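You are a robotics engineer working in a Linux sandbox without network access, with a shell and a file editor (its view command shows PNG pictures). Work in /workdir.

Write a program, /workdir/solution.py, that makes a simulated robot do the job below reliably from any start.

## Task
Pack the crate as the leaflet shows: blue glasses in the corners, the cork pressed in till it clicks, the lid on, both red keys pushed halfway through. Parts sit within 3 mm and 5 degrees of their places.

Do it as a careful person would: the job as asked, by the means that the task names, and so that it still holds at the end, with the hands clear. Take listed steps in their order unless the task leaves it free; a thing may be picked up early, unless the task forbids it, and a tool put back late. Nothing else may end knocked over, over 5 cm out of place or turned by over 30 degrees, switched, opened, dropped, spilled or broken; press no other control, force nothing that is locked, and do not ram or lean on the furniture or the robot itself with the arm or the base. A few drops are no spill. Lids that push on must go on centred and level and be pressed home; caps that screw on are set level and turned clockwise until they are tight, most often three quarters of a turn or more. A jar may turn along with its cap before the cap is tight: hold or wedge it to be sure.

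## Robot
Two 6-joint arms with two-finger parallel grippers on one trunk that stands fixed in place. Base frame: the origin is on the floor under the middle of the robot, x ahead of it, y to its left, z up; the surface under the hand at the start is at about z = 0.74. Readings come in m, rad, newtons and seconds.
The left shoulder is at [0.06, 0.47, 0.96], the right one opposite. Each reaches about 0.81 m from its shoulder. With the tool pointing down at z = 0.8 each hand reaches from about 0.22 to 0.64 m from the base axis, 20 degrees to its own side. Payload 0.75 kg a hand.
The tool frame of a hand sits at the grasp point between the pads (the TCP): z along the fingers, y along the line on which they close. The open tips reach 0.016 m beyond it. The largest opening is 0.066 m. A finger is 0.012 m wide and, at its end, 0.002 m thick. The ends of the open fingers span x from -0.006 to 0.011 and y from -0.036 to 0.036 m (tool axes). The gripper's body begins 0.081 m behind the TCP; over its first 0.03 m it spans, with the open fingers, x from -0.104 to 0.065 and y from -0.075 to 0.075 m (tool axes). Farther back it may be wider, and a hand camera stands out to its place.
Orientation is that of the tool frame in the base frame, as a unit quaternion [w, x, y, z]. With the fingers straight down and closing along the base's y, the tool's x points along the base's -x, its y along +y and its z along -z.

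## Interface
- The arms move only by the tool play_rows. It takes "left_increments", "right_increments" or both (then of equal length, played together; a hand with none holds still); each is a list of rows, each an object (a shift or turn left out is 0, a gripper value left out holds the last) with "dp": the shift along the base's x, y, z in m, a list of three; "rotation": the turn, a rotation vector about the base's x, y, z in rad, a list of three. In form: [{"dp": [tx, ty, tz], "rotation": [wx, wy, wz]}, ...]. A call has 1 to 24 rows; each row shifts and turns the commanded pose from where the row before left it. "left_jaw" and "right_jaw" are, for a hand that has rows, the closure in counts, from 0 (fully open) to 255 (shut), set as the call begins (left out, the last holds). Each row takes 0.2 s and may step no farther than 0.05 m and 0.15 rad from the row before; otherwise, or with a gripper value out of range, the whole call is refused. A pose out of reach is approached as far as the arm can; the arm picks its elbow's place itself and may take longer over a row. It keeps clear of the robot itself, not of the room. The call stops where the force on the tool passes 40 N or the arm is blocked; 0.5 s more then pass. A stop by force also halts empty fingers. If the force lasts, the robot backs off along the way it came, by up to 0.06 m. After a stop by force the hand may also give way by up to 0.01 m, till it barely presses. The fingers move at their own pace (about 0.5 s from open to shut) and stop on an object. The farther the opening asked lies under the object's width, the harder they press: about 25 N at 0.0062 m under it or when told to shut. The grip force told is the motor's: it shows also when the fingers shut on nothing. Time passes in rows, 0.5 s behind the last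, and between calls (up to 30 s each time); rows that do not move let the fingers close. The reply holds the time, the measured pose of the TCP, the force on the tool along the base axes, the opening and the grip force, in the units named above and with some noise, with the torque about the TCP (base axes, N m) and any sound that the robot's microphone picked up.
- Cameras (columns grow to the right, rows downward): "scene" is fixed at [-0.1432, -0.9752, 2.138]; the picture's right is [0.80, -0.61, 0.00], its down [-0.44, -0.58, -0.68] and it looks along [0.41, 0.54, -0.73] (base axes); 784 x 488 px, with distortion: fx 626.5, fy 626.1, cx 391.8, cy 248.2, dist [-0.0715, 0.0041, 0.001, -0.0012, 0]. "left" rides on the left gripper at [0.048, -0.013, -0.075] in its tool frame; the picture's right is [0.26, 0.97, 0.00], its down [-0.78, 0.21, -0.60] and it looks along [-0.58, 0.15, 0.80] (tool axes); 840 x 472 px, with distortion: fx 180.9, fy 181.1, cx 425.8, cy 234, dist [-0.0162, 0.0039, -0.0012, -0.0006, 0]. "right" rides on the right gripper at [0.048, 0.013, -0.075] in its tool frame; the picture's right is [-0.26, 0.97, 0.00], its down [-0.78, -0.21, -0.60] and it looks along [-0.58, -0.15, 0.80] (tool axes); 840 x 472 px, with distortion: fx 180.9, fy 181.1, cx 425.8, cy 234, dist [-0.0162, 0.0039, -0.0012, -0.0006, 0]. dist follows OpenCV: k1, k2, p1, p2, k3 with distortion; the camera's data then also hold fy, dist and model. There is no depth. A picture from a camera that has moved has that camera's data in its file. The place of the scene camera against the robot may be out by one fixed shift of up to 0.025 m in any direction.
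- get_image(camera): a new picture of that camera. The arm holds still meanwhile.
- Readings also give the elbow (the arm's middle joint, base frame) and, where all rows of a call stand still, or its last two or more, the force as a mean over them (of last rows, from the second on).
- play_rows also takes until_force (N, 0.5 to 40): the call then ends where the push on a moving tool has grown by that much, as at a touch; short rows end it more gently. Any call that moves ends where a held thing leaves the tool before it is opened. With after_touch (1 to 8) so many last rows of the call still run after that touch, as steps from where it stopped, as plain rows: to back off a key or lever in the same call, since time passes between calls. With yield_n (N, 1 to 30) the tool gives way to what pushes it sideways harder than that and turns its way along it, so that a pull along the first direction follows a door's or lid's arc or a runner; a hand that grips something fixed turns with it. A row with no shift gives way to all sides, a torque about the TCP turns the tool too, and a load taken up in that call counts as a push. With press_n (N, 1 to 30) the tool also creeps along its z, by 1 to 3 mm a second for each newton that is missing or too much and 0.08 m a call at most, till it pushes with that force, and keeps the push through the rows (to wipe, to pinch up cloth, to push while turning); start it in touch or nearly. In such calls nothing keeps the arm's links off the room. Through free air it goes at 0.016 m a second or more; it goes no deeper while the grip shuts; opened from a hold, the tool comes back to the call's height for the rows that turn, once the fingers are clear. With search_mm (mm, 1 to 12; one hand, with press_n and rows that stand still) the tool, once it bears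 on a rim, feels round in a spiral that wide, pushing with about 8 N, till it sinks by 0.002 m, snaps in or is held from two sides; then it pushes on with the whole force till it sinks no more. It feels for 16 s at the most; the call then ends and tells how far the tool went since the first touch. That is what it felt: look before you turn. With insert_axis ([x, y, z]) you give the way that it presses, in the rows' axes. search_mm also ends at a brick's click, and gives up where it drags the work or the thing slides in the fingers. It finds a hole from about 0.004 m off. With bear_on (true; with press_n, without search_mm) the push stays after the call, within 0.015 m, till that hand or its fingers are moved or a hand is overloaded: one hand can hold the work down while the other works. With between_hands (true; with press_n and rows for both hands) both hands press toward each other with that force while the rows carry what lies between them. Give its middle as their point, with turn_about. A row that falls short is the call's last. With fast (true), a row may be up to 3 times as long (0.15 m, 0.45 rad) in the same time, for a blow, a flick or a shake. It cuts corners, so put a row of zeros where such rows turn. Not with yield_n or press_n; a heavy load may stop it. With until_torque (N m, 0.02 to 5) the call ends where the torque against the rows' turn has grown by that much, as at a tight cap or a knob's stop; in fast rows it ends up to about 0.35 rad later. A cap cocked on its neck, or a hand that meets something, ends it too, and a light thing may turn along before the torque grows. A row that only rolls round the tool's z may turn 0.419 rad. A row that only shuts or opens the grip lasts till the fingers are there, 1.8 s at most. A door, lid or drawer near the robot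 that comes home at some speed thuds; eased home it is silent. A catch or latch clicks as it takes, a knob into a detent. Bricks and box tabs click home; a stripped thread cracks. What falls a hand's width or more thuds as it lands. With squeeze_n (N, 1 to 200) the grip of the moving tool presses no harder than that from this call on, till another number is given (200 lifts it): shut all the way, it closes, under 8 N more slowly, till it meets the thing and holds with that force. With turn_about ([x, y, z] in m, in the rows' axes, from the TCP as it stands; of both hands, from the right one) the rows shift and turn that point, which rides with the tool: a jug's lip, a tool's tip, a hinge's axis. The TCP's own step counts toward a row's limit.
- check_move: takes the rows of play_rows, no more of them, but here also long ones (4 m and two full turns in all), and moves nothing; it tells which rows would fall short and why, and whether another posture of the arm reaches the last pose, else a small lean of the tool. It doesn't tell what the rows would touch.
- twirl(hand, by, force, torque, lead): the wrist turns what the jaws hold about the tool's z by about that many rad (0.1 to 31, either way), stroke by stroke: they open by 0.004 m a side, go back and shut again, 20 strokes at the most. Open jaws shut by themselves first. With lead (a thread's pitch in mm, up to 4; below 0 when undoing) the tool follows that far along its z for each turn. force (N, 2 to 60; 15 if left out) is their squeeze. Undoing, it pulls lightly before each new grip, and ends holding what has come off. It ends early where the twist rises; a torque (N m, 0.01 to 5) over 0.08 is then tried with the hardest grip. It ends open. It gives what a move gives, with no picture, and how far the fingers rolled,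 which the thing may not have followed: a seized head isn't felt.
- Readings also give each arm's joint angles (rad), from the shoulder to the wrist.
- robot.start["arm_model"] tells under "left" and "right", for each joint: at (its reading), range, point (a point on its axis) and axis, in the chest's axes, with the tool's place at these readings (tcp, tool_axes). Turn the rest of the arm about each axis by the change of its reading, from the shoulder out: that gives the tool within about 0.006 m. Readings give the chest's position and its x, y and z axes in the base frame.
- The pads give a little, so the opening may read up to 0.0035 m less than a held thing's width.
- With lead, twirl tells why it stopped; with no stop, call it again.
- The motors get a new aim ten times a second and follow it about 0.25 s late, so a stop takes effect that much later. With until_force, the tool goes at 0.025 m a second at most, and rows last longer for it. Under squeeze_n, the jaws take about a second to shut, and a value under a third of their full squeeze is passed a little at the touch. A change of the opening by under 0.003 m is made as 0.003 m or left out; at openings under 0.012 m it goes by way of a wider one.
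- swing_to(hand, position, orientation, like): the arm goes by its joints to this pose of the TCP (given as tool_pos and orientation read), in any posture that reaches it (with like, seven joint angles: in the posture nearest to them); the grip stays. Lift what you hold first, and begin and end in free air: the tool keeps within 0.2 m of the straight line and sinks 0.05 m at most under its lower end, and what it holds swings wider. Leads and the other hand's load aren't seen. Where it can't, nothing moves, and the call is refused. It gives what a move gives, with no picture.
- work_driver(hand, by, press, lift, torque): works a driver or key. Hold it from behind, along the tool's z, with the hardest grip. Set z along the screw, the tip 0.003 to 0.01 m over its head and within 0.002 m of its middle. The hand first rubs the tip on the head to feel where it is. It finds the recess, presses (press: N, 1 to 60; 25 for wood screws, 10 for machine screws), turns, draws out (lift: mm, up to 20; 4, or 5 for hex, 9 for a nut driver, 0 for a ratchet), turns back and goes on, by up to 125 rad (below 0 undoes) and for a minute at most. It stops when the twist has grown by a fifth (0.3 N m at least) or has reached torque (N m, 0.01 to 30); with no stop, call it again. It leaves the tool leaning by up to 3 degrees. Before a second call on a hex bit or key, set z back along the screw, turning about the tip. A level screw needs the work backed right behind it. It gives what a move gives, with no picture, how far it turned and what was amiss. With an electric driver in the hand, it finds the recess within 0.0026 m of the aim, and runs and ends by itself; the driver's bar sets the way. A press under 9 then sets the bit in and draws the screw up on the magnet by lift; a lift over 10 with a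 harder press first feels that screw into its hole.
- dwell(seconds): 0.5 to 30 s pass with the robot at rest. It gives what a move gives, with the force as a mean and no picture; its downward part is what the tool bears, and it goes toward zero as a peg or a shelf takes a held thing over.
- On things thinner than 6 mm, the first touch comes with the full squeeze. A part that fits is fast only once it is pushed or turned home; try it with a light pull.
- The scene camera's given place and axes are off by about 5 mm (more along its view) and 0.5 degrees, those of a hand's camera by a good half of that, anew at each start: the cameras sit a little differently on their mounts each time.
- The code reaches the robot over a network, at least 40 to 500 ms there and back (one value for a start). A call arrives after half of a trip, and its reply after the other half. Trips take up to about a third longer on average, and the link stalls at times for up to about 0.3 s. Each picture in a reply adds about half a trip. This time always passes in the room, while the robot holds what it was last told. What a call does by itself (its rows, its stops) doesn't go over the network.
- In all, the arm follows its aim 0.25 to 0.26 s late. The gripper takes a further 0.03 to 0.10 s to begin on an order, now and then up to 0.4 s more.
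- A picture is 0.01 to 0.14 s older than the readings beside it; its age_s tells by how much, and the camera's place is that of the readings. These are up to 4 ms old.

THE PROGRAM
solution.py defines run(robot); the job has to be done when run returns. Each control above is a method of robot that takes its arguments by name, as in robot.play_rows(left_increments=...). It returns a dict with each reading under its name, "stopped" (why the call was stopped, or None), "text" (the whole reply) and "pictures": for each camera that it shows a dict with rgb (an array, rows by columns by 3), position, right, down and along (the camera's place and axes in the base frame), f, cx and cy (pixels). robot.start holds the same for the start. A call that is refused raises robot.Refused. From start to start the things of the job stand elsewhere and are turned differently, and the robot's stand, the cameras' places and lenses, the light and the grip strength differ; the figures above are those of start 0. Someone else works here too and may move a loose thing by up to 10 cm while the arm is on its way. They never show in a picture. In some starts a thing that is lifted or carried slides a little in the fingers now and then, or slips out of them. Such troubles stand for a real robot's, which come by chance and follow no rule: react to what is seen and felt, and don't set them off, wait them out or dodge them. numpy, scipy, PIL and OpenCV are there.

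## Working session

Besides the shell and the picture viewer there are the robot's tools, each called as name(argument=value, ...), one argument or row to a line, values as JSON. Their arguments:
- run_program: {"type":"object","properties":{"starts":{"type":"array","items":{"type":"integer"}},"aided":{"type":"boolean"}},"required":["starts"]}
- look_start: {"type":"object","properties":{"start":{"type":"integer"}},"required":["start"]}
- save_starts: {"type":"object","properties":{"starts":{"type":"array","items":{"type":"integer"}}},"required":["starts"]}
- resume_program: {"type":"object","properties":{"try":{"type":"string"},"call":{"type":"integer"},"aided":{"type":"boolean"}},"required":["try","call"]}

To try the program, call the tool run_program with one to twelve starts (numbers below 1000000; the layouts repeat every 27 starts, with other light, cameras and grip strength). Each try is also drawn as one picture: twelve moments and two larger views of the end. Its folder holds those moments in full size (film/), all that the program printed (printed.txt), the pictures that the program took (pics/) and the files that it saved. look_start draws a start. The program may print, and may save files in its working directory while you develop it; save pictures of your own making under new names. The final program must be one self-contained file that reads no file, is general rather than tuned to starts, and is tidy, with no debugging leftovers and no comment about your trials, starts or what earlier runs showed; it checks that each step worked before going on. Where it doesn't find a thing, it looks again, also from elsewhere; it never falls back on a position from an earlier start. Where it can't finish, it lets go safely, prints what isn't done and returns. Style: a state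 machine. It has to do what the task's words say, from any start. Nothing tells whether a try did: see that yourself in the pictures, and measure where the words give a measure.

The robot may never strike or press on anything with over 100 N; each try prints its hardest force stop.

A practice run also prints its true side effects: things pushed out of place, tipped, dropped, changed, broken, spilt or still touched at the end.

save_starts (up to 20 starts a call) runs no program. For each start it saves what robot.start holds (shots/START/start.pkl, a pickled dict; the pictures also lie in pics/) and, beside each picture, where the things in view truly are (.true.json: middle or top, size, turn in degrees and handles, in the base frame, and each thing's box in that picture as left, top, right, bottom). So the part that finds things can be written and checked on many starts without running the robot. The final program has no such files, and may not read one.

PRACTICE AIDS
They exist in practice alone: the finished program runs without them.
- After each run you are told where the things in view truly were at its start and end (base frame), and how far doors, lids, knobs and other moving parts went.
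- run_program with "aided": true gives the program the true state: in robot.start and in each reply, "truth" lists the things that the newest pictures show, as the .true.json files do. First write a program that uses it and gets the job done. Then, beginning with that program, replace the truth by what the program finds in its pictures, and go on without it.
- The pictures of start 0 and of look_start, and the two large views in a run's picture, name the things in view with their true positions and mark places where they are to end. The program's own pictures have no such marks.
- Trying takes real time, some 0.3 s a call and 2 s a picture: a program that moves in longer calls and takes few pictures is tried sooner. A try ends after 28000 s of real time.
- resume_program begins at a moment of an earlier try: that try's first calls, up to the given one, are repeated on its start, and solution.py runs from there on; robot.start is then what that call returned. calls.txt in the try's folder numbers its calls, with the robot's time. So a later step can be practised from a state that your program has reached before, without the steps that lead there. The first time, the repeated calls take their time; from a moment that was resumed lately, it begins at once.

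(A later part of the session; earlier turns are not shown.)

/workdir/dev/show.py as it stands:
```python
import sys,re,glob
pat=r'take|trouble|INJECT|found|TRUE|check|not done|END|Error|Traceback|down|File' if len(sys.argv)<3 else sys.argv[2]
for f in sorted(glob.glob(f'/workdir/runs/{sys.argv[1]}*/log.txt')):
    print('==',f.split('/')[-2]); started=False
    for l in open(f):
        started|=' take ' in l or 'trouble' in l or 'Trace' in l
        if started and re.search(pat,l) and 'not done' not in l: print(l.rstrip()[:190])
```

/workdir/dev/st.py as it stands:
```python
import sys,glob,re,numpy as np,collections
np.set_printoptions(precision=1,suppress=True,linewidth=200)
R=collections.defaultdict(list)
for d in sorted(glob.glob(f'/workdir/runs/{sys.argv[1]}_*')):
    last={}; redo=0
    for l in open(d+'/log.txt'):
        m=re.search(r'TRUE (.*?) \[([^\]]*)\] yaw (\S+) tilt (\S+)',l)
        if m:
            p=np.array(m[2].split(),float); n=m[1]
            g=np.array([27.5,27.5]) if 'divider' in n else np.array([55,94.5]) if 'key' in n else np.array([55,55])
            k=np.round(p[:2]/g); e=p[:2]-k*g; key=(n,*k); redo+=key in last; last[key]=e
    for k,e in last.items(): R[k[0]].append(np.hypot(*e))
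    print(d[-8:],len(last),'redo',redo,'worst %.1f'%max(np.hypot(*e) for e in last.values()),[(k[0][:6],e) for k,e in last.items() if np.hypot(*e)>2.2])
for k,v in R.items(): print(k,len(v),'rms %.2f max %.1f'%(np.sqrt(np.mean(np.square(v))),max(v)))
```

run_program(
  starts=[180,181,182,183,184,185,186,187,188,189,196],
  aided=true,
)

```text
start 180: the program ran to its end; ended at 1444 s after 683 calls; force stops 0; side effects: none; picture: runs/023_start180/film.png
truly, at the start (base frame, m): plywood crate middle [0.507, 0.058, 0.798], turned -81.0 degrees; crate lid middle [0.733, -0.258, 0.757], turned -89.0 degrees; card divider middle [0.528, 0.31, 0.769], turned -90.0 degrees; card divider middle [0.562, 0.31, 0.769], turned -90.0 degrees; card divider middle [0.596, 0.31, 0.769], turned -90.0 degrees; card divider middle [0.63, 0.31, 0.769], turned -90.0 degrees; green flask middle [0.305, 0.407, 0.769], turned -87.0 degrees; red lid key middle [0.378, 0.133, 0.748], turned 96.0 degrees; red lid key middle [0.412, 0.219, 0.752], turned 23.0 degrees; blue cordial glass middle [0.545, -0.114, 0.779], turned 88.0 degrees; blue cordial glass middle [0.543, -0.18, 0.779], turned 88.0 degrees; blue cordial glass middle [0.541, -0.246, 0.779], turned 88.0 degrees; blue cordial glass middle [0.538, -0.312, 0.779], turned 88.0 degrees; orange cordial glass middle [0.479, -0.112, 0.779], turned 88.0 degrees; orange cordial glass middle [0.477, -0.178, 0.779], turned 88.0 degrees; orange cordial glass middle [0.475, -0.244, 0.779], turned 88.0 degrees
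truly, at the end (base frame, m): plywood crate middle [0.318, 0.007, 0.798], turned -89.0 degrees; crate lid middle [0.318, 0.007, 0.839], turned -89.0 degrees; card divider middle [0.319, -0.021, 0.769], turned 1.0 degrees; red lid key middle [0.32, -0.087, 0.838], turned -89.0 degrees; red lid key middle [0.316, 0.101, 0.838], turned -89.0 degrees; striped cloth middle [0.477, -0.515, 0.761], its own corners [[0.583, -0.501, 0.753], [0.55, -0.593, 0.741], [0.472, -0.566, 0.788], [0.414, -0.419, 0.741]], 25% lying open; teal t-shirt middle [0.503, 0.589, 0.772], its own corners (two of the hem, then the upper outer ends) [[0.424, 0.585, 0.741], [0.496, 0.593, 0.741], [0.552, 0.491, 0.741], [0.448, 0.666, 0.741]], the middle of its top edge [0.587, 0.566, 0.745], 20% lying open; divider stand middle [0.534, 0.31, 0.751], turned -90.0 degrees; glass tray middle [0.509, -0.212, 0.746], turned -92.0 degrees

start 181: the program ran to its end; ended at 1176 s after 681 calls; force stops 0; side effects: none; picture: runs/023_start181/film.png
truly, at the start (base frame, m): plywood crate middle [0.498, 0.069, 0.798], turned -86.0 degrees; crate lid middle [0.712, -0.219, 0.757], turned -92.0 degrees; card divider middle [0.528, 0.306, 0.769], turned -88.0 degrees; card divider middle [0.562, 0.307, 0.769], turned -88.0 degrees; card divider middle [0.596, 0.308, 0.769], turned -88.0 degrees; card divider middle [0.63, 0.309, 0.769], turned -88.0 degrees; green flask middle [0.475, 0.33, 0.777], turned 121.0 degrees; red lid key middle [0.388, 0.229, 0.748], turned -103.0 degrees; red lid key middle [0.356, -0.07, 0.748], turned 115.0 degrees; blue cordial glass middle [0.54, -0.129, 0.779], turned 92.0 degrees; blue cordial glass middle [0.543, -0.195, 0.779],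 turned 92.0 degrees; blue cordial glass middle [0.545, -0.26, 0.779], turned 92.0 degrees; blue cordial glass middle [0.548, -0.326, 0.779], turned 92.0 degrees; orange cordial glass middle [0.474, -0.131, 0.779], turned 92.0 degrees; orange cordial glass middle [0.477, -0.197, 0.779], turned 92.0 degrees; orange cordial glass middle [0.479, -0.263, 0.779], turned 92.0 degrees
truly, at the end (base frame, m): plywood crate middle [0.312, 0.007, 0.798], turned -89.0 degrees; crate lid middle [0.312, 0.007, 0.839], turned -90.0 degrees; card divider middle [0.313, -0.021, 0.769], turned 1.0 degrees; card divider middle [0.313, 0.035, 0.769], turned 1.0 degrees; red lid key middle [0.314, -0.088, 0.838], turned -90.0 degrees; red lid key middle [0.312, 0.102, 0.838], turned 91.0 degrees; blue cordial glass middle [0.368, 0.064, 0.783], turned 167.0 degrees; blue cordial glass middle [0.368, -0.047, 0.783], turned -178.0 degrees; orange cordial glass middle [0.368, 0.008, 0.783], turned 136.0 degrees; striped cloth middle [0.477, -0.515, 0.761], its own corners [[0.583, -0.501, 0.753], [0.55, -0.593, 0.741], [0.472, -0.566, 0.788], [0.414, -0.419, 0.741]], 25% lying open; teal t-shirt middle [0.503, 0.589, 0.772], its own corners (two of the hem, then the upper outer ends) [[0.424, 0.585, 0.741], [0.496, 0.593, 0.741], [0.552, 0.491, 0.741], [0.448, 0.666, 0.741]], the middle of its top edge [0.587, 0.566, 0.745], 20% lying open; divider stand middle [0.538, 0.307, 0.751], turned -88.0 degrees; glass tray middle [0.511, -0.229, 0.746], turned -88.0 degrees

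start 182: the program ran to its end; ended at 1049 s after 626 calls; force stops 0; side effects: none; picture: runs/023_start182/film.png
truly, at the start (base frame, m): plywood crate middle [0.463, -0.007, 0.798], turned -89.0 degrees; crate lid middle [0.723, -0.287, 0.757], turned -96.0 degrees; card divider middle [0.528, 0.26, 0.769], turned -90.0 degrees; card divider middle [0.562, 0.26, 0.769], turned -90.0 degrees; card divider middle [0.596, 0.26, 0.769], turned -90.0 degrees; card divider middle [0.63, 0.26, 0.769], turned -90.0 degrees; green flask middle [0.486, 0.362, 0.777], turned 79.0 degrees; red lid key middle [0.449, 0.137, 0.752], turned -145.0 degrees; red lid key middle [0.623, -0.092, 0.748], turned -118.0 degrees; blue cordial glass middle [0.557, -0.183, 0.779], turned 87.0 degrees; blue cordial glass middle [0.554, -0.249, 0.779], turned 87.0 degrees; blue cordial glass middle [0.551, -0.315, 0.779], turned 87.0 degrees; blue cordial glass middle [0.548, -0.381, 0.779], turned 87.0 degrees; orange cordial glass middle [0.491, -0.18, 0.779], turned 87.0 degrees; orange cordial glass middle [0.488, -0.246, 0.779], turned 87.0 degrees; orange cordial glass middle [0.485, -0.312, 0.779], turned 87.0 degrees
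truly, at the end (base frame, m): plywood crate middle [0.32, -0.001, 0.798], turned -90.0 degrees; crate lid middle [0.32, 0.0, 0.839], turned -90.0 degrees; card divider middle [0.32, -0.028, 0.769], turned 0.0 degrees; card divider middle [0.319, 0.027, 0.769], turned 0.0 degrees; red lid key middle [0.32, -0.094, 0.838], turned -91.0 degrees; red lid key middle [0.32, 0.095, 0.838], turned -90.0 degrees; blue cordial glass middle [0.375, 0.054, 0.783], turned 162.0 degrees; blue cordial glass middle [0.374, -0.054, 0.783], turned -93.0 degrees; orange cordial glass middle [0.374, -0.001, 0.783], turned 42.0 degrees; teal t-shirt middle [0.503, 0.539, 0.772], its own corners (two of the hem, then the upper outer ends) [[0.424, 0.535, 0.741], [0.496, 0.543, 0.741], [0.552, 0.441, 0.741], [0.448, 0.616, 0.741]], the middle of its top edge [0.587, 0.516, 0.745], 20% lying open; striped cloth middle [0.477, -0.565, 0.761], its own corners [[0.583, -0.551, 0.753], [0.55, -0.643, 0.741], [0.472, -0.616, 0.788], [0.414, -0.469, 0.741]], 25% lying open; glass tray middle [0.519, -0.28, 0.746], turned -93.0 degrees; divider stand middle [0.537, 0.26, 0.751], turned -90.0 degrees

start 183: the program ran to its end; ended at 1190 s after 664 calls; force stops 0; side effects: none; picture: runs/023_start183/film.png
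truly, at the start (base frame, m): plywood crate middle [0.487, 0.058, 0.798], turned -94.0 degrees; crate lid middle [0.727, -0.225, 0.757], turned -98.0 degrees; card divider middle [0.528, 0.31, 0.769], turned -90.0 degrees; card divider middle [0.562, 0.31, 0.769], turned -90.0 degrees; card divider middle [0.596, 0.31, 0.769], turned -90.0 degrees; card divider middle [0.63, 0.31, 0.769], turned -90.0 degrees; green flask middle [0.372, 0.429, 0.769], turned -110.0 degrees; red lid key middle [0.351, 0.177, 0.748], turned 68.0 degrees; red lid key middle [0.404, 0.225, 0.748], turned -112.0 degrees; blue cordial glass middle [0.536, -0.149, 0.779], turned 92.0 degrees; blue cordial glass middle [0.539, -0.215, 0.779], turned 92.0 degrees; blue cordial glass middle [0.541, -0.281, 0.779], turned 92.0 degrees; blue cordial glass middle [0.544, -0.347, 0.779], turned 92.0 degrees; orange cordial glass middle [0.47, -0.152, 0.779], turned 92.0 degrees; orange cordial glass middle [0.473, -0.218, 0.779], turned 92.0 degrees; orange cordial glass middle [0.476, -0.284, 0.779], turned 92.0 degrees
truly, at the end (base frame, m): plywood crate middle [0.314, -0.001, 0.798], turned -90.0 degrees; crate lid middle [0.314, -0.001, 0.839], turned -90.0 degrees; red lid key middle [0.315, -0.095, 0.838], turned 90.0 degrees; red lid key middle [0.314, 0.093, 0.838], turned -90.0 degrees; blue cordial glass middle [0.259, 0.054, 0.783], turned -103.0 degrees; blue cordial glass middle [0.371, -0.057, 0.783], turned 78.0 degrees; striped cloth middle [0.477, -0.515, 0.761], its own corners [[0.583, -0.501, 0.753], [0.55, -0.593, 0.741], [0.472, -0.566, 0.788], [0.414, -0.419, 0.741]], 25% lying open; teal t-shirt middle [0.503, 0.589, 0.772], its own corners (two of the hem,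 then the upper outer ends) [[0.424, 0.585, 0.741], [0.496, 0.593, 0.741], [0.552, 0.491, 0.741], [0.448, 0.666, 0.741]], the middle of its top edge [0.587, 0.567, 0.745], 20% lying open; divider stand middle [0.533, 0.311, 0.751], turned -90.0 degrees; glass tray middle [0.507, -0.25, 0.746], turned -88.0 degrees

start 184: the program ran to its end; ended at 1339 s after 670 calls; force stops 0; side effects: none; picture: runs/023_start184/film.png
truly, at the start (base frame, m): plywood crate middle [0.461, 0.035, 0.798], turned -88.0 degrees; crate lid middle [0.719, -0.227, 0.757], turned -102.0 degrees; card divider middle [0.511, 0.314, 0.769], turned -93.0 degrees; card divider middle [0.545, 0.313, 0.769], turned -93.0 degrees; card divider middle [0.579, 0.311, 0.769], turned -93.0 degrees; card divider middle [0.613, 0.31, 0.769], turned -93.0 degrees; green flask middle [0.433, 0.411, 0.777], turned 107.0 degrees; red lid key middle [0.639, 0.092, 0.748], turned 104.0 degrees; red lid key middle [0.392, 0.226, 0.752], turned 14.0 degrees; blue cordial glass middle [0.544, -0.153, 0.779], turned 82.0 degrees; blue cordial glass middle [0.535, -0.218, 0.779], turned 82.0 degrees; blue cordial glass middle [0.526, -0.284, 0.779], turned 82.0 degrees; blue cordial glass middle [0.517, -0.349, 0.779], turned 82.0 degrees; orange cordial glass middle [0.479, -0.144, 0.779], turned 82.0 degrees; orange cordial glass middle [0.47, -0.209, 0.779], turned 82.0 degrees; orange cordial glass middle [0.461, -0.275, 0.779], turned 82.0 degrees
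truly, at the end (base frame, m): plywood crate middle [0.314, 0.005, 0.798], turned -90.0 degrees; crate lid middle [0.313, 0.004, 0.839], turned -90.0 degrees; card divider middle [0.313, -0.023, 0.769], turned 0.0 degrees; red lid key middle [0.314, 0.098, 0.838], turned -90.0 degrees; red lid key middle [0.314, -0.09, 0.838], turned 90.0 degrees; striped cloth middle [0.477, -0.515, 0.761], its own corners [[0.583, -0.501, 0.753], [0.55, -0.593, 0.741], [0.472, -0.566, 0.788], [0.414, -0.419, 0.741]], 25% lying open; teal t-shirt middle [0.503, 0.589, 0.772], its own corners (two of the hem, then the upper outer ends) [[0.424, 0.585, 0.741], [0.496, 0.593, 0.741], [0.552, 0.491, 0.741], [0.448, 0.666, 0.741]], the middle of its top edge [0.587, 0.566, 0.745], 20% lying open; divider stand middle [0.522, 0.314, 0.751], turned -92.0 degrees; glass tray middle [0.498, -0.247, 0.746], turned -98.0 degrees

start 185: the program ran to its end; ended at 1086 s after 642 calls; force stops 0; side effects: none; picture: runs/023_start185/film.png
truly, at the start (base frame, m): plywood crate middle [0.498, 0.095, 0.798], turned -91.0 degrees; crate lid middle [0.714, -0.15, 0.757], turned -81.0 degrees; card divider middle [0.528, 0.36, 0.769], turned -90.0 degrees; card divider middle [0.562, 0.36, 0.769], turned -90.0 degrees; card divider middle [0.596, 0.36, 0.769], turned -90.0 degrees; card divider middle [0.63, 0.36, 0.769], turned -90.0 degrees; green flask middle [0.302, 0.38, 0.769], turned -128.0 degrees; red lid key middle [0.569, 0.227, 0.748], turned -3.0 degrees; red lid key middle [0.381, 0.306, 0.748], turned -133.0 degrees; blue cordial glass middle [0.539, -0.067, 0.779], turned 89.0 degrees; blue cordial glass middle [0.539, -0.133, 0.779], turned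 89.0 degrees; blue cordial glass middle [0.538, -0.199, 0.779], turned 89.0 degrees; blue cordial glass middle [0.537, -0.265, 0.779], turned 89.0 degrees; orange cordial glass middle [0.473, -0.066, 0.779], turned 89.0 degrees; orange cordial glass middle [0.473, -0.132, 0.779], turned 89.0 degrees; orange cordial glass middle [0.472, -0.198, 0.779], turned 89.0 degrees
truly, at the end (base frame, m): plywood crate middle [0.318, -0.002, 0.798], turned -91.0 degrees; crate lid middle [0.318, -0.001, 0.839], turned -91.0 degrees; red lid key middle [0.319, 0.093, 0.838], turned -91.0 degrees; red lid key middle [0.317, -0.096, 0.838], turned -91.0 degrees; striped cloth middle [0.477, -0.465, 0.761], its own corners [[0.583, -0.451, 0.753], [0.55, -0.543, 0.741], [0.472, -0.516, 0.788], [0.414, -0.369, 0.741]], 25% lying open; divider stand middle [0.533, 0.36, 0.751], turned -90.0 degrees; teal t-shirt middle [0.503, 0.639, 0.772], its own corners (two of the hem, then the upper outer ends) [[0.424, 0.635, 0.741], [0.496, 0.643, 0.741], [0.552, 0.541, 0.741], [0.448, 0.716, 0.741]], the middle of its top edge [0.587, 0.616, 0.745], 20% lying open; glass tray middle [0.505, -0.165, 0.746], turned -91.0 degrees

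start 186: the program ran to its end; ended at 1210 s after 722 calls; force stops 0; side effects: none; picture: runs/023_start186/film.png
truly, at the start (base frame, m): plywood crate middle [0.552, 0.015, 0.798], turned -86.0 degrees; crate lid middle [0.762, -0.294, 0.757], turned -90.0 degrees; card divider middle [0.578, 0.26, 0.769], turned -90.0 degrees; card divider middle [0.612, 0.26, 0.769], turned -90.0 degrees; card divider middle [0.646, 0.26, 0.769], turned -90.0 degrees; card divider middle [0.68, 0.26, 0.769], turned -90.0 degrees; green flask middle [0.509, 0.385, 0.774], turned -167.0 degrees; red lid key middle [0.431, -0.011, 0.748], turned -98.0 degrees; red lid key middle [0.316, 0.117, 0.748], turned -149.0 degrees; blue cordial glass middle [0.594, -0.183, 0.779], turned 90.0 degrees; blue cordial glass middle [0.595, -0.249, 0.779], turned 90.0 degrees; blue cordial glass middle [0.595, -0.315, 0.779], turned 90.0 degrees; blue cordial glass middle [0.595, -0.381, 0.779], turned 90.0 degrees; orange cordial glass middle [0.528, -0.183, 0.779], turned 90.0 degrees; orange cordial glass middle [0.529, -0.249, 0.779], turned 90.0 degrees; orange cordial glass middle [0.529, -0.315, 0.779], turned 90.0 degrees
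truly, at the end (base frame, m): plywood crate middle [0.316, 0.006, 0.798], turned -89.0 degrees; crate lid middle [0.317, 0.006, 0.839], turned -89.0 degrees; red lid key middle [0.317, -0.089, 0.838], turned -89.0 degrees; red lid key middle [0.315, 0.101, 0.838], turned -89.0 degrees; teal t-shirt middle [0.553, 0.54, 0.772], its own corners (two of the hem, then the upper outer ends) [[0.474, 0.535, 0.741], [0.546, 0.543, 0.741], [0.602, 0.441, 0.741], [0.498, 0.616, 0.741]], the middle of its top edge [0.637, 0.517, 0.745], 20% lying open; striped cloth middle [0.527, -0.565, 0.761], its own corners [[0.633, -0.551, 0.753], [0.6, -0.643, 0.741], [0.522, -0.616, 0.788], [0.464, -0.469, 0.741]], 25% lying open; glass tray middle [0.562, -0.282, 0.746], turned -90.0 degrees; divider stand middle [0.533, 0.243, 0.751], turned -90.0 degrees

start 187: the program ran to its end; ended at 1257 s after 641 calls; force stops 0; side effects: none; picture: runs/023_start187/film.png
truly, at the start (base frame, m): plywood crate middle [0.508, 0.093, 0.798], turned -98.0 degrees; crate lid middle [0.705, -0.205, 0.757], turned -88.0 degrees; card divider middle [0.528, 0.36, 0.769], turned -90.0 degrees; card divider middle [0.562, 0.36, 0.769], turned -90.0 degrees; card divider middle [0.596, 0.36, 0.769], turned -90.0 degrees; card divider middle [0.63, 0.36, 0.769], turned -90.0 degrees; green flask middle [0.309, 0.427, 0.769], turned -29.0 degrees; red lid key middle [0.388, 0.266, 0.748], turned 58.0 degrees; red lid key middle [0.46, 0.3, 0.756], turned 149.0 degrees; blue cordial glass middle [0.538, -0.081, 0.779], turned 90.0 degrees; blue cordial glass middle [0.538, -0.147, 0.779], turned 90.0 degrees; blue cordial glass middle [0.538, -0.213, 0.779],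 turned 90.0 degrees; blue cordial glass middle [0.538, -0.279, 0.779], turned 90.0 degrees; orange cordial glass middle [0.472, -0.081, 0.779], turned 90.0 degrees; orange cordial glass middle [0.472, -0.147, 0.779], turned 90.0 degrees; orange cordial glass middle [0.472, -0.213, 0.779], turned 90.0 degrees
truly, at the end (base frame, m): plywood crate middle [0.316, 0.005, 0.798], turned -88.0 degrees; crate lid middle [0.315, 0.006, 0.839], turned -88.0 degrees; red lid key middle [0.319, -0.089, 0.838], turned -89.0 degrees; red lid key middle [0.313, 0.099, 0.838], turned 92.0 degrees; striped cloth middle [0.477, -0.465, 0.761], its own corners [[0.583, -0.451, 0.753], [0.55, -0.543, 0.741], [0.472, -0.516, 0.788], [0.414, -0.369, 0.741]], 25% lying open; divider stand middle [0.539, 0.361, 0.751], turned -90.0 degrees; teal t-shirt middle [0.503, 0.639, 0.772], its own corners (two of the hem, then the upper outer ends) [[0.424, 0.635, 0.741], [0.496, 0.643, 0.741], [0.552, 0.541, 0.741], [0.448, 0.716, 0.741]], the middle of its top edge [0.587, 0.616, 0.745], 20% lying open; glass tray middle [0.499, -0.211, 0.746], turned -82.0 degrees

start 188: the program ran to its end; ended at 1106 s after 633 calls; force stops 0; side effects: none; picture: runs/023_start188/film.png
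truly, at the start (base frame, m): plywood crate middle [0.478, 0.113, 0.798], turned -78.0 degrees; crate lid middle [0.704, -0.195, 0.757], turned -99.0 degrees; card divider middle [0.528, 0.36, 0.769], turned -90.0 degrees; card divider middle [0.562, 0.36, 0.769], turned -90.0 degrees; card divider middle [0.596, 0.36, 0.769], turned -90.0 degrees; card divider middle [0.63, 0.36, 0.769], turned -90.0 degrees; green flask middle [0.416, 0.466, 0.773], turned 90.0 degrees; red lid key middle [0.387, 0.281, 0.748], turned -53.0 degrees; red lid key middle [0.336, 0.349, 0.748], turned -40.0 degrees; blue cordial glass middle [0.538, -0.081, 0.779], turned 90.0 degrees; blue cordial glass middle [0.538, -0.147, 0.779], turned 90.0 degrees; blue cordial glass middle [0.538, -0.213, 0.779], turned 90.0 degrees; blue cordial glass middle [0.538, -0.279, 0.779], turned 90.0 degrees; orange cordial glass middle [0.472, -0.081, 0.779], turned 90.0 degrees; orange cordial glass middle [0.472, -0.147, 0.779], turned 90.0 degrees; orange cordial glass middle [0.472, -0.213, 0.779], turned 90.0 degrees
truly, at the end (base frame, m): plywood crate middle [0.31, 0.002, 0.798], turned -89.0 degrees; crate lid middle [0.31, 0.002, 0.839], turned -89.0 degrees; red lid key middle [0.312, -0.093, 0.838], turned 91.0 degrees; red lid key middle [0.309, 0.097, 0.838], turned -89.0 degrees; striped cloth middle [0.477, -0.465, 0.761], its own corners [[0.583, -0.451, 0.753], [0.55, -0.543, 0.741], [0.472, -0.516, 0.788], [0.414, -0.369, 0.741]], 25% lying open; divider stand middle [0.535, 0.36, 0.751], turned -90.0 degrees; teal t-shirt middle [0.503, 0.639, 0.772], its own corners (two of the hem, then the upper outer ends) [[0.424, 0.635, 0.741], [0.496, 0.643, 0.741], [0.552, 0.541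, 0.741], [0.448, 0.716, 0.741]], the middle of its top edge [0.587, 0.617, 0.745], 20% lying open; glass tray middle [0.505, -0.18, 0.746], turned -90.0 degrees

start 189: the program ran to its end; ended at 1302 s after 723 calls; force stops 0; side effects: none; picture: runs/023_start189/film.png
truly, at the start (base frame, m): plywood crate middle [0.461, 0.06, 0.798], turned -91.0 degrees; crate lid middle [0.728, -0.242, 0.757], turned -106.0 degrees; card divider middle [0.526, 0.318, 0.769], turned -92.0 degrees; card divider middle [0.56, 0.317, 0.769], turned -92.0 degrees; card divider middle [0.594, 0.316, 0.769], turned -92.0 degrees; card divider middle [0.628, 0.315, 0.769], turned -92.0 degrees; green flask middle [0.445, 0.394, 0.777], turned 161.0 degrees; red lid key middle [0.481, 0.268, 0.756], turned -78.0 degrees; red lid key middle [0.609, 0.089, 0.748], turned 15.0 degrees; blue cordial glass middle [0.548, -0.149, 0.779], turned 80.0 degrees; blue cordial glass middle [0.536, -0.214, 0.779], turned 80.0 degrees; blue cordial glass middle [0.524, -0.279, 0.779], turned 80.0 degrees; blue cordial glass middle [0.512, -0.344, 0.779], turned 80.0 degrees; orange cordial glass middle [0.483, -0.137, 0.779], turned 80.0 degrees; orange cordial glass middle [0.471, -0.202, 0.779], turned 80.0 degrees; orange cordial glass middle [0.459, -0.267, 0.779], turned 80.0 degrees
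truly, at the end (base frame, m): plywood crate middle [0.323, -0.006, 0.798], turned -90.0 degrees; crate lid middle [0.322, -0.006, 0.839], turned -90.0 degrees; card divider middle [0.323, -0.034, 0.769], turned 0.0 degrees; red lid key middle [0.323, 0.088, 0.838], turned -90.0 degrees; red lid key middle [0.323, -0.1, 0.838], turned -90.0 degrees; blue cordial glass middle [0.377, -0.061, 0.783], turned -100.0 degrees; striped cloth middle [0.477, -0.515, 0.761], its own corners [[0.583, -0.501, 0.753], [0.55, -0.593, 0.741], [0.472, -0.566, 0.788], [0.414, -0.419, 0.741]], 25% lying open; teal t-shirt middle [0.503, 0.589, 0.772], its own corners (two of the hem, then the upper outer ends) [[0.424, 0.585, 0.741], [0.496, 0.593, 0.741], [0.552, 0.491, 0.741], [0.448, 0.666, 0.741]], the middle of its top edge [0.587, 0.567, 0.745], 20% lying open; divider stand middle [0.531, 0.319, 0.751], turned -92.0 degrees; glass tray middle [0.498, -0.241, 0.746], turned -100.0 degrees

start 196: the program ran to its end; ended at 1383 s after 716 calls; force stops 0; side effects: none; picture: runs/023_start196/film.png
truly, at the start (base frame, m): plywood crate middle [0.507, -0.027, 0.798], turned -95.0 degrees; crate lid middle [0.703, -0.342, 0.757], turned -86.0 degrees; card divider middle [0.528, 0.21, 0.769], turned -90.0 degrees; card divider middle [0.562, 0.21, 0.769], turned -90.0 degrees; card divider middle [0.596, 0.21, 0.769], turned -90.0 degrees; card divider middle [0.63, 0.21, 0.769], turned -90.0 degrees; green flask middle [0.52, 0.339, 0.773], turned -83.0 degrees; red lid key middle [0.327, 0.081, 0.748], turned 123.0 degrees; red lid key middle [0.691, 0.355, 0.748], turned -1.0 degrees; blue cordial glass middle [0.531, -0.222, 0.779],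 turned 94.0 degrees; blue cordial glass middle [0.535, -0.288, 0.779], turned 94.0 degrees; blue cordial glass middle [0.54, -0.353, 0.779], turned 94.0 degrees; blue cordial glass middle [0.544, -0.419, 0.779], turned 94.0 degrees; orange cordial glass middle [0.465, -0.226, 0.779], turned 94.0 degrees; orange cordial glass middle [0.47, -0.292, 0.779], turned 94.0 degrees; orange cordial glass middle [0.474, -0.358, 0.779], turned 94.0 degrees
truly, at the end (base frame, m): plywood crate middle [0.314, -0.003, 0.798], turned -90.0 degrees; crate lid middle [0.314, -0.003, 0.839], turned -90.0 degrees; card divider middle [0.314, -0.03, 0.769], turned 0.0 degrees; red lid key middle [0.314, 0.093, 0.838], turned 90.0 degrees; teal t-shirt middle [0.503, 0.489, 0.772], its own corners (two of the hem, then the upper outer ends) [[0.424, 0.485, 0.741], [0.496, 0.493, 0.741], [0.552, 0.391, 0.741], [0.448, 0.566, 0.741]], the middle of its top edge [0.587, 0.467, 0.745], 20% lying open; striped cloth middle [0.477, -0.615, 0.761], its own corners [[0.583, -0.601, 0.753], [0.55, -0.693, 0.741], [0.472, -0.666, 0.788], [0.414, -0.519, 0.741]], 25% lying open; glass tray middle [0.505, -0.323, 0.746], turned -86.0 degrees; divider stand middle [0.539, 0.21, 0.751], turned -90.0 degrees
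```

```bash
cd /workdir; python dev/show.py 023 'trouble|END|Error|Traceback|not done' | cut -c1-170; cd dev; python st.py 023
```

```text
== 023_start180
 567 133 1211 trouble: the right arm was stopped: stopped in row 8 (right hand): the arm was blocked; the commanded pose is now the measured one
 683 171 1444 END cpu 84.481150003 MB 316
== 023_start181
 681 164 1176 END cpu 84.971087974 MB 322
== 023_start182
 626 160 1049 END cpu 79.450463795 MB 321
== 023_start183
 664 170 1190 END cpu 82.391719066 MB 318
== 023_start184
  18   8   40 trouble: the crate has been moved
 670 169 1339 END cpu 85.333231646 MB 321
== 023_start185
 642 164 1086 END cpu 82.511649546 MB 323
== 023_start186
 306  77  550 trouble: the flask is not where it was
 722 177 1210 END cpu 86.76959188 MB 319
== 023_start187
 296  83  608 trouble: the blue glass is not where it was
 435 111  866 trouble: the orange glass is not where it was
 641 164 1256 END cpu 89.142176055 MB 317
== 023_start188
 633 162 1106 END cpu 81.52111848 MB 321
== 023_start189
 723 181 1301 END cpu 86.954586689 MB 317
== 023_start196
 716 180 1383 END cpu 101.932694539 MB 323
start180 15 redo 2 worst 1.6 []
start181 15 redo 2 worst 2.2 [('blue c', array([2., 1.]))]
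start182 14 redo 3 worst 2.2 [('blue c', array([-2.,  1.])), ('blue c', array([-1.,  2.]))]
start183 15 redo 3 worst 2.2 [('blue c', array([ 2., -1.]))]
start184 15 redo 2 worst 1.5 []
start185 15 redo 2 worst 1.4 []
start186 15 redo 2 worst 1.4 []
start187 15 redo 2 worst 2.3 [('orange', array([ 1. , -2.1]))]
start188 15 redo 2 worst 2.0 []
start189 15 redo 4 worst 1.4 []
start196 15 redo 2 worst 1.5 []
card divider 44 rms 0.90 max 1.6
green flask 10 rms 1.18 max 1.4
blue cordial glass 44 rms 1.15 max 2.2
orange cordial glass 33 rms 1.17 max 2.3
crate lid 11 rms 0.85 max 1.4
red lid key 22 rms 0.96 max 1.8
```

```bash
cd /workdir; grep -n "" runs/023_start180/log.txt | awk -F: '$2+0>=530 && $2+0<=610' | cut -c1-200 | head -50; echo; tail -22 runs/023_start196/log.txt | cut -c1-200; sed -n '560,572p' runs/023_start180/calls.txt | cut -c1-260
```

```text
235: 533 126 1123   shut [0.5 1.0 -0.1 -0.2 -0.1 -0.1] opening 38.3 [-0.2 0.1 5.0]
236: 538 126 1139   watcher False [387.9 451.3 981.4] [0.2 0.0 -1.0]
237: 539 127 1139   compare 76/178 80/428 [0.0 -0.1 -0.3 -0.2 -0.7 0.0] [-0.2 0.1 -0.3 0.1 0.0 -0.1] [0.0 0.0 0.0 0.0 0.0 0.0]
238: 542 128 1145   compare 74/178 76/307 [0.0 -0.1 -0.1 0.1 0.2 -0.0] [0.3 -0.4 0.0 0.3 0.1 0.0] [0.0 0.0 0.0 0.0 0.0 0.0]
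239: 546 128 1152   seated [0.3 0.7 -0.2 -0.3 -0.7 -0.0] [0.4 1.6 0.7] 38.3
240: 549 129 1157   compare 73/152 80/376 [-1.0 -0.9 -1.0 0.4 0.2 -0.0] [-0.1 -0.4 -0.5 0.1 0.1 0.0] [0.0 0.0 0.0 0.0 0.0 0.0]
241: 549 129 1157   check0 orange glass True [-0.6 0.2 -0.7 0.3 0.1 0.0]
242: 549 129 1157   compare 71/180 80/377 [0.4 -0.7 -0.2 -0.0 -0.1 -0.0] [0.1 -0.1 -0.5 0.1 0.1 -0.0] [0.0 0.0 0.0 0.0 0.0 0.0]
243: 549 129 1157   check orange glass True [-0.2 -0.4 0.2 -0.1 -0.2 0.0]
244: 549 129 1157   TRUE card divider [-27.0 -0.5 29.0] yaw 0.0 tilt 0 crate [-3.4 -5.0 -0.3]
245: 555 131 1175   compare 66/85 80/483 68/96 80/492 [0.6 1.1 -0.8 -0.3 0.5 0.0] [0.3 0.7 -0.2 0.1 -0.0 0.1] [-0.4 -0.1 -0.3 0.2 -0.1 0.1]
246: 555 131 1175   check0 blue glass True [0.7 -0.2 -0.5 -0.4 0.9 0.0]
247: 555 131 1175   compare 67/98 80/482 66/114 80/495 [-0.2 -0.1 -0.0 -0.1 0.2 0.0] [-0.0 -0.1 -0.2 0.1 -0.1 0.0] [-0.5 -0.1 -0.3 0.3 -0.2 0.1]
248: 555 131 1175   check blue glass True [0.5 -0.2 0.0 -0.1 0.2 -0.0]
249: 555 131 1175   compare 75/95 80/481 70/69 80/496 [-0.2 0.1 -0.6 -0.7 0.0 -0.0] [-0.0 -0.1 -0.3 0.1 0.0 -0.0] [-0.4 -0.0 -0.4 0.2 -0.0 0.1]
250: 555 131 1175   check0 blue glass True [-0.4 -0.3 -0.3 -0.4 -0.2 -0.0]
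251: 555 131 1175   compare 72/104 80/483 69/70 79/498 [0.0 0.1 -0.0 0.0 -0.1 -0.0] [0.0 -0.1 -0.2 0.1 0.0 0.0] [-0.4 -0.1 -0.5 0.2 0.1 0.1]
252: 555 131 1175   check blue glass True [-0.3 -0.1 0.1 -0.0 -0.1 -0.0]
253: 555 131 1175   compare 57/27 80/481 73/103 80/497 [-0.2 0.2 -0.7 -0.0 -0.0 0.0] [-0.0 -0.0 -0.2 0.0 -0.0 -0.0] [-0.5 -0.0 -0.3 0.1 -0.1 0.1]
254: 555 131 1175   check0 blue glass True [-0.3 -0.8 -0.1 -0.2 0.1 0.0]
255: 555 131 1175   compare 67/61 79/482 71/106 80/495 [-0.2 -0.1 -0.0 -0.2 0.1 0.0] [-0.0 -0.0 -0.1 -0.0 -0.0 -0.0] [-0.5 -0.0 -0.2 0.1 -0.1 0.1]
256: 555 131 1175   check blue glass True [-0.5 -0.9 0.1 -0.2 0.2 0.0]
257: 555 131 1175   compare 63/94 80/484 64/85 80/497 [-0.4 0.3 -1.2 0.4 1.0 -0.0] [0.0 0.0 -0.2 0.0 -0.0 0.0] [-0.4 -0.0 -0.4 0.2 -0.1 0.1]
258: 555 131 1175   check0 blue glass True [-0.2 0.3 -0.7 0.3 0.9 -0.0]
259: 555 131 1175   compare 63/114 80/483 67/96 80/495 [-0.3 -0.0 -0.0 0.0 0.1 0.0] [-0.0 -0.0 -0.2 0.0 -0.0 -0.0] [-0.4 -0.1 -0.4 0.2 -0.1 0.1]
260: 555 131 1175   check blue glass True [-0.5 0.3 0.2 0.0 0.1 0.0]
261: 555 131 1175   compare 73/96 80/481 67/120 80/495 [0.1 -0.3 -0.4 -0.8 0.1 0.0] [-0.0 -0.0 -0.2 0.1 -0.0 -0.0] [-0.4 -0.1 -0.4 0.2 -0.1 0.1]
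262: 555 131 1175   check0 orange glass True [0.8 -0.1 0.1 -0.8 0.1 -0.0]
263: 555 131 1175   compare 70/96 80/482 64/120 80/496 [-0.0 0.2 -0.0 -0.2 0.1 -0.0] [0.0 -0.1 -0.3 0.1 -0.0 -0.0] [-0.4 -0.1 -0.4 0.3 -0.1 0.1]
264: 555 131 1175   check orange glass True [0.8 0.1 0.2 -0.3 0.1 0.0]
265: 555 131 1175   compare 71/114 80/480 73/114 79/496 [0.5 0.0 -0.6 -0.3 0.9 -0.0] [-0.0 -0.1 -0.2 0.0 -0.0 0.0] [-0.4 -0.1 -0.4 0.2 -0.1 0.1]
266: 555 131 1175   check0 orange glass True [0.2 0.3 0.3 -0.5 0.6 0.0]
267: 555 131 1175   compare 71/114 80/480 72/114 79/495 [0.2 0.0 0.0 -0.1 0.1 0.0] [-0.0 -0.0 -0.2 0.0 -0.0 0.0] [-0.5 -0.1 -0.4 0.2 -0.2 0.1]
268: 555 131 1175   check orange glass True [0.3 0.3 0.2 -0.2 0.2 -0.0]
269: 555 131 1175   compare 67/120 80/480 63/120 80/495 [0.0 -0.1 -0.3 -0.0 -0.0 0.0] [-0.1 -0.0 -0.2 -0.0 -0.0 -0.0] [-0.5 -0.0 -0.3 0.1 -0.1 0.1]
270: 555 131 1175   check0 orange glass True [-0.2 -0.5 0.0 -0.1 -0.2 -0.0]
271: 555 131 1175   compare 67/120 80/480 64/120 80/496 [-0.1 0.1 -0.0 -0.0 -0.1 -0.0] [-0.0 0.0 -0.2 -0.0 -0.0 0.0] [-0.5 -0.0 -0.3 0.1 -0.1 0.1]
272: 555 131 1175   check orange glass True [-0.2 -0.5 0.2 0.0 -0.0 -0.0]
273: 555 131 1175   compare 64/103 80/479 66/82 80/493 [0.1 0.4 -0.2 1.3 0.2 -0.0] [-0.0 0.0 -0.2 0.0 -0.0 0.0] [-0.4 -0.1 -0.4 0.2 -0.1 0.1]
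274: 555 131 1175   check0 orange glass True [0.2 0.3 -0.2 1.3 0.3 -0.0]
275: 555 131 1175   compare 60/96 80/479 62/97 80/495 [-0.1 -0.5 -0.0 0.2 0.1 0.0] [-0.0 -0.0 -0.2 0.0 -0.0 -0.0] [-0.4 -0.1 -0.4 0.2 -0.1 0.1]
276: 555 131 1175   check orange glass True [0.1 -0.2 0.2 0.1 0.1 0.0]
277: 555 131 1175   compare 82/80 80/479 82/82 80/494 [-0.0 0.4 0.9 -0.4 0.0 0.0] [-0.0 -0.0 -0.2 0.1 -0.0 0.0] [-0.4 -0.0 -0.4 0.2 -0.1 0.1]
278: 555 131 1175   check0 corked flask True [0.5 -0.5 1.4 -0.2 0.0 -0.0]
279: 555 131 1175   compare 80/81 80/479 81/82 80/494 [0.1 0.0 0.1 -0.0 0.0 0.0] [-0.0 -0.0 -0.3 0.0 -0.0 -0.0] [-0.4 -0.0 -0.5 0.2 -0.1 0.1]
280: 555 131 1175   check corked flask True [0.7 -0.5 0.3 -0.1 0.1 0.0]
281: 555 131 1175 take lid right 3.2 [728.8 -266.3 755.7] lean 36 stretch 0.589 to [314.9 2.7 821.0]
282: 559 132 1195   track lid 0.83 tint 1.0 146 [0.1 1.9 0.9 0.1 0.1 -0.1]
283: 561 133 1198   track lid 0.75 tint 1.0 399 [-0.2 0.1 0.4 0.0 -0.2 0.0]
284: 565 133 1206   shut [-2.8 -0.7 -3.9 -0.3 -0.7 0.2] opening 19.6 [-8.8 -2.9 0.8]

 668 164 1296 take key left 4.1 [689.9 359.2 747.8] lean 20 stretch 0.559 to [315.3 93.9 837.0]
 675 165 1317   track key 0.77 0.65 tint 1.0 48 [-0.3 0.4 -0.4 0.4 0.1 -0.5]
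 677 166 1320   track key 0.78 0.46 tint 0.66 128 [0.1 -0.2 0.3 1.1 0.0 0.3]
 681 166 1326   shut [-1.6 -0.5 -0.3 -0.4 -0.5 0.2] opening 11.0 [-4.0 1.8 1.4]
 687 166 1344   watcher True [187.3 -116.0 889.2] [0.6 -0.2 -0.8]
 689 168 1344   compare 78/42 56/182 81/22 72/267 [-0.3 -0.2 0.4 0.4 0.1 0.9] [0.4 0.3 0.9 -0.2 0.6 0.3] [0.5 2.2 2.2 0.2 0.4 0.4]
 692 170 1347   compare 73/43 51/213 83/29 72/252 [0.2 0.1 0.0 -0.3 0.2 -0.7] [1.2 -0.6 1.5 -0.7 0.6 0.8] [1.1 1.3 3.0 -0.3 0.5 1.1]
 696 170 1354   brink [-0.1 0.1 0.5 0.1 0.4 -0.1] [-0.7 0.9 1.3]
 699 172 1356   compare 75/40 59/188 80/22 73/249 [0.2 0.0 -0.2 0.3 -0.3 0.0] [-1.2 0.3 0.7 0.1 -0.2 -1.0] [-0.9 0.9 2.0 0.5 -0.4 0.2]
 699 172 1356   probe [0.8 -1.5 0.4 -0.5 0.6 0.3] [3.9 -6.2 -0.6]
 702 174 1359   compare 71/32 76/82 64/19 71/239 [-0.2 0.1 0.4 0.2 0.4 0.0] [2.0 1.5 0.7 -0.4 0.7 0.2] [1.5 2.7 2.1 -0.0 0.5 0.4]
 702 174 1359   pushed [-0.8 -1.6 1.3 -0.1 -1.3 -0.2] [2.0 -5.6 -0.6]
 705 176 1362   compare 74/32 75/83 62/20 72/238 [0.0 -0.0 -0.0 0.1 0.1 -0.1] [0.0 0.6 0.7 -0.4 0.7 -0.0] [0.9 2.9 2.0 -0.1 0.5 0.4]
 705 176 1362   pushed [-0.9 -1.6 1.3 -0.4 -1.3 -0.2] [2.6 -4.5 -1.1]
 708 178 1364   compare 70/36 72/81 64/19 71/239 [0.0 0.0 0.0 0.1 0.1 0.1] [0.6 0.1 0.8 -0.6 0.7 -0.0] [0.8 2.6 2.1 -0.2 0.6 0.3]
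 708 178 1364   pushed [-0.8 0.5 1.4 -0.3 -1.3 -0.2] [2.6 -5.7 -1.8]
 708 178 1364   seated [-0.8 0.5 1.4 -0.3 -1.3 -0.2] [2.6 -5.7 -1.8] 11.0
 712 180 1368   compare 69/67 71/126 73/29 70/256 [-0.1 0.6 -0.3 -0.1 -0.2 -0.1] [0.1 1.1 0.5 -0.6 0.5 -0.0] [0.1 3.0 2.0 -0.2 0.3 0.2]
 712 180 1368   check0 key True [-0.3 0.6 0.1 0.4 -0.7 -0.1]
 712 180 1368   check key True [-0.3 0.6 0.1 0.4 -0.7 -0.1]
 712 180 1368   TRUE red lid key [0.0 96.0 98.0] yaw 0.0 tilt 0 crate [0.6 2.9 0.1]
 716 180 1383 END cpu 101.932694539 MB 323
560 1198.0 s play_rows
561 1198.5 s get_image
562 1200.8 s play_rows
563 1202.4 s play_rows
564 1204.0 s play_rows
565 1205.9 s play_rows
566 1208.3 s play_rows
567 1210.7 s play_rows
568 1213.5 s play_rows
569 1215.5 s play_rows
570 1216.9 s play_rows
571 1221.5 s play_rows
572 1225.2 s play_rows
```

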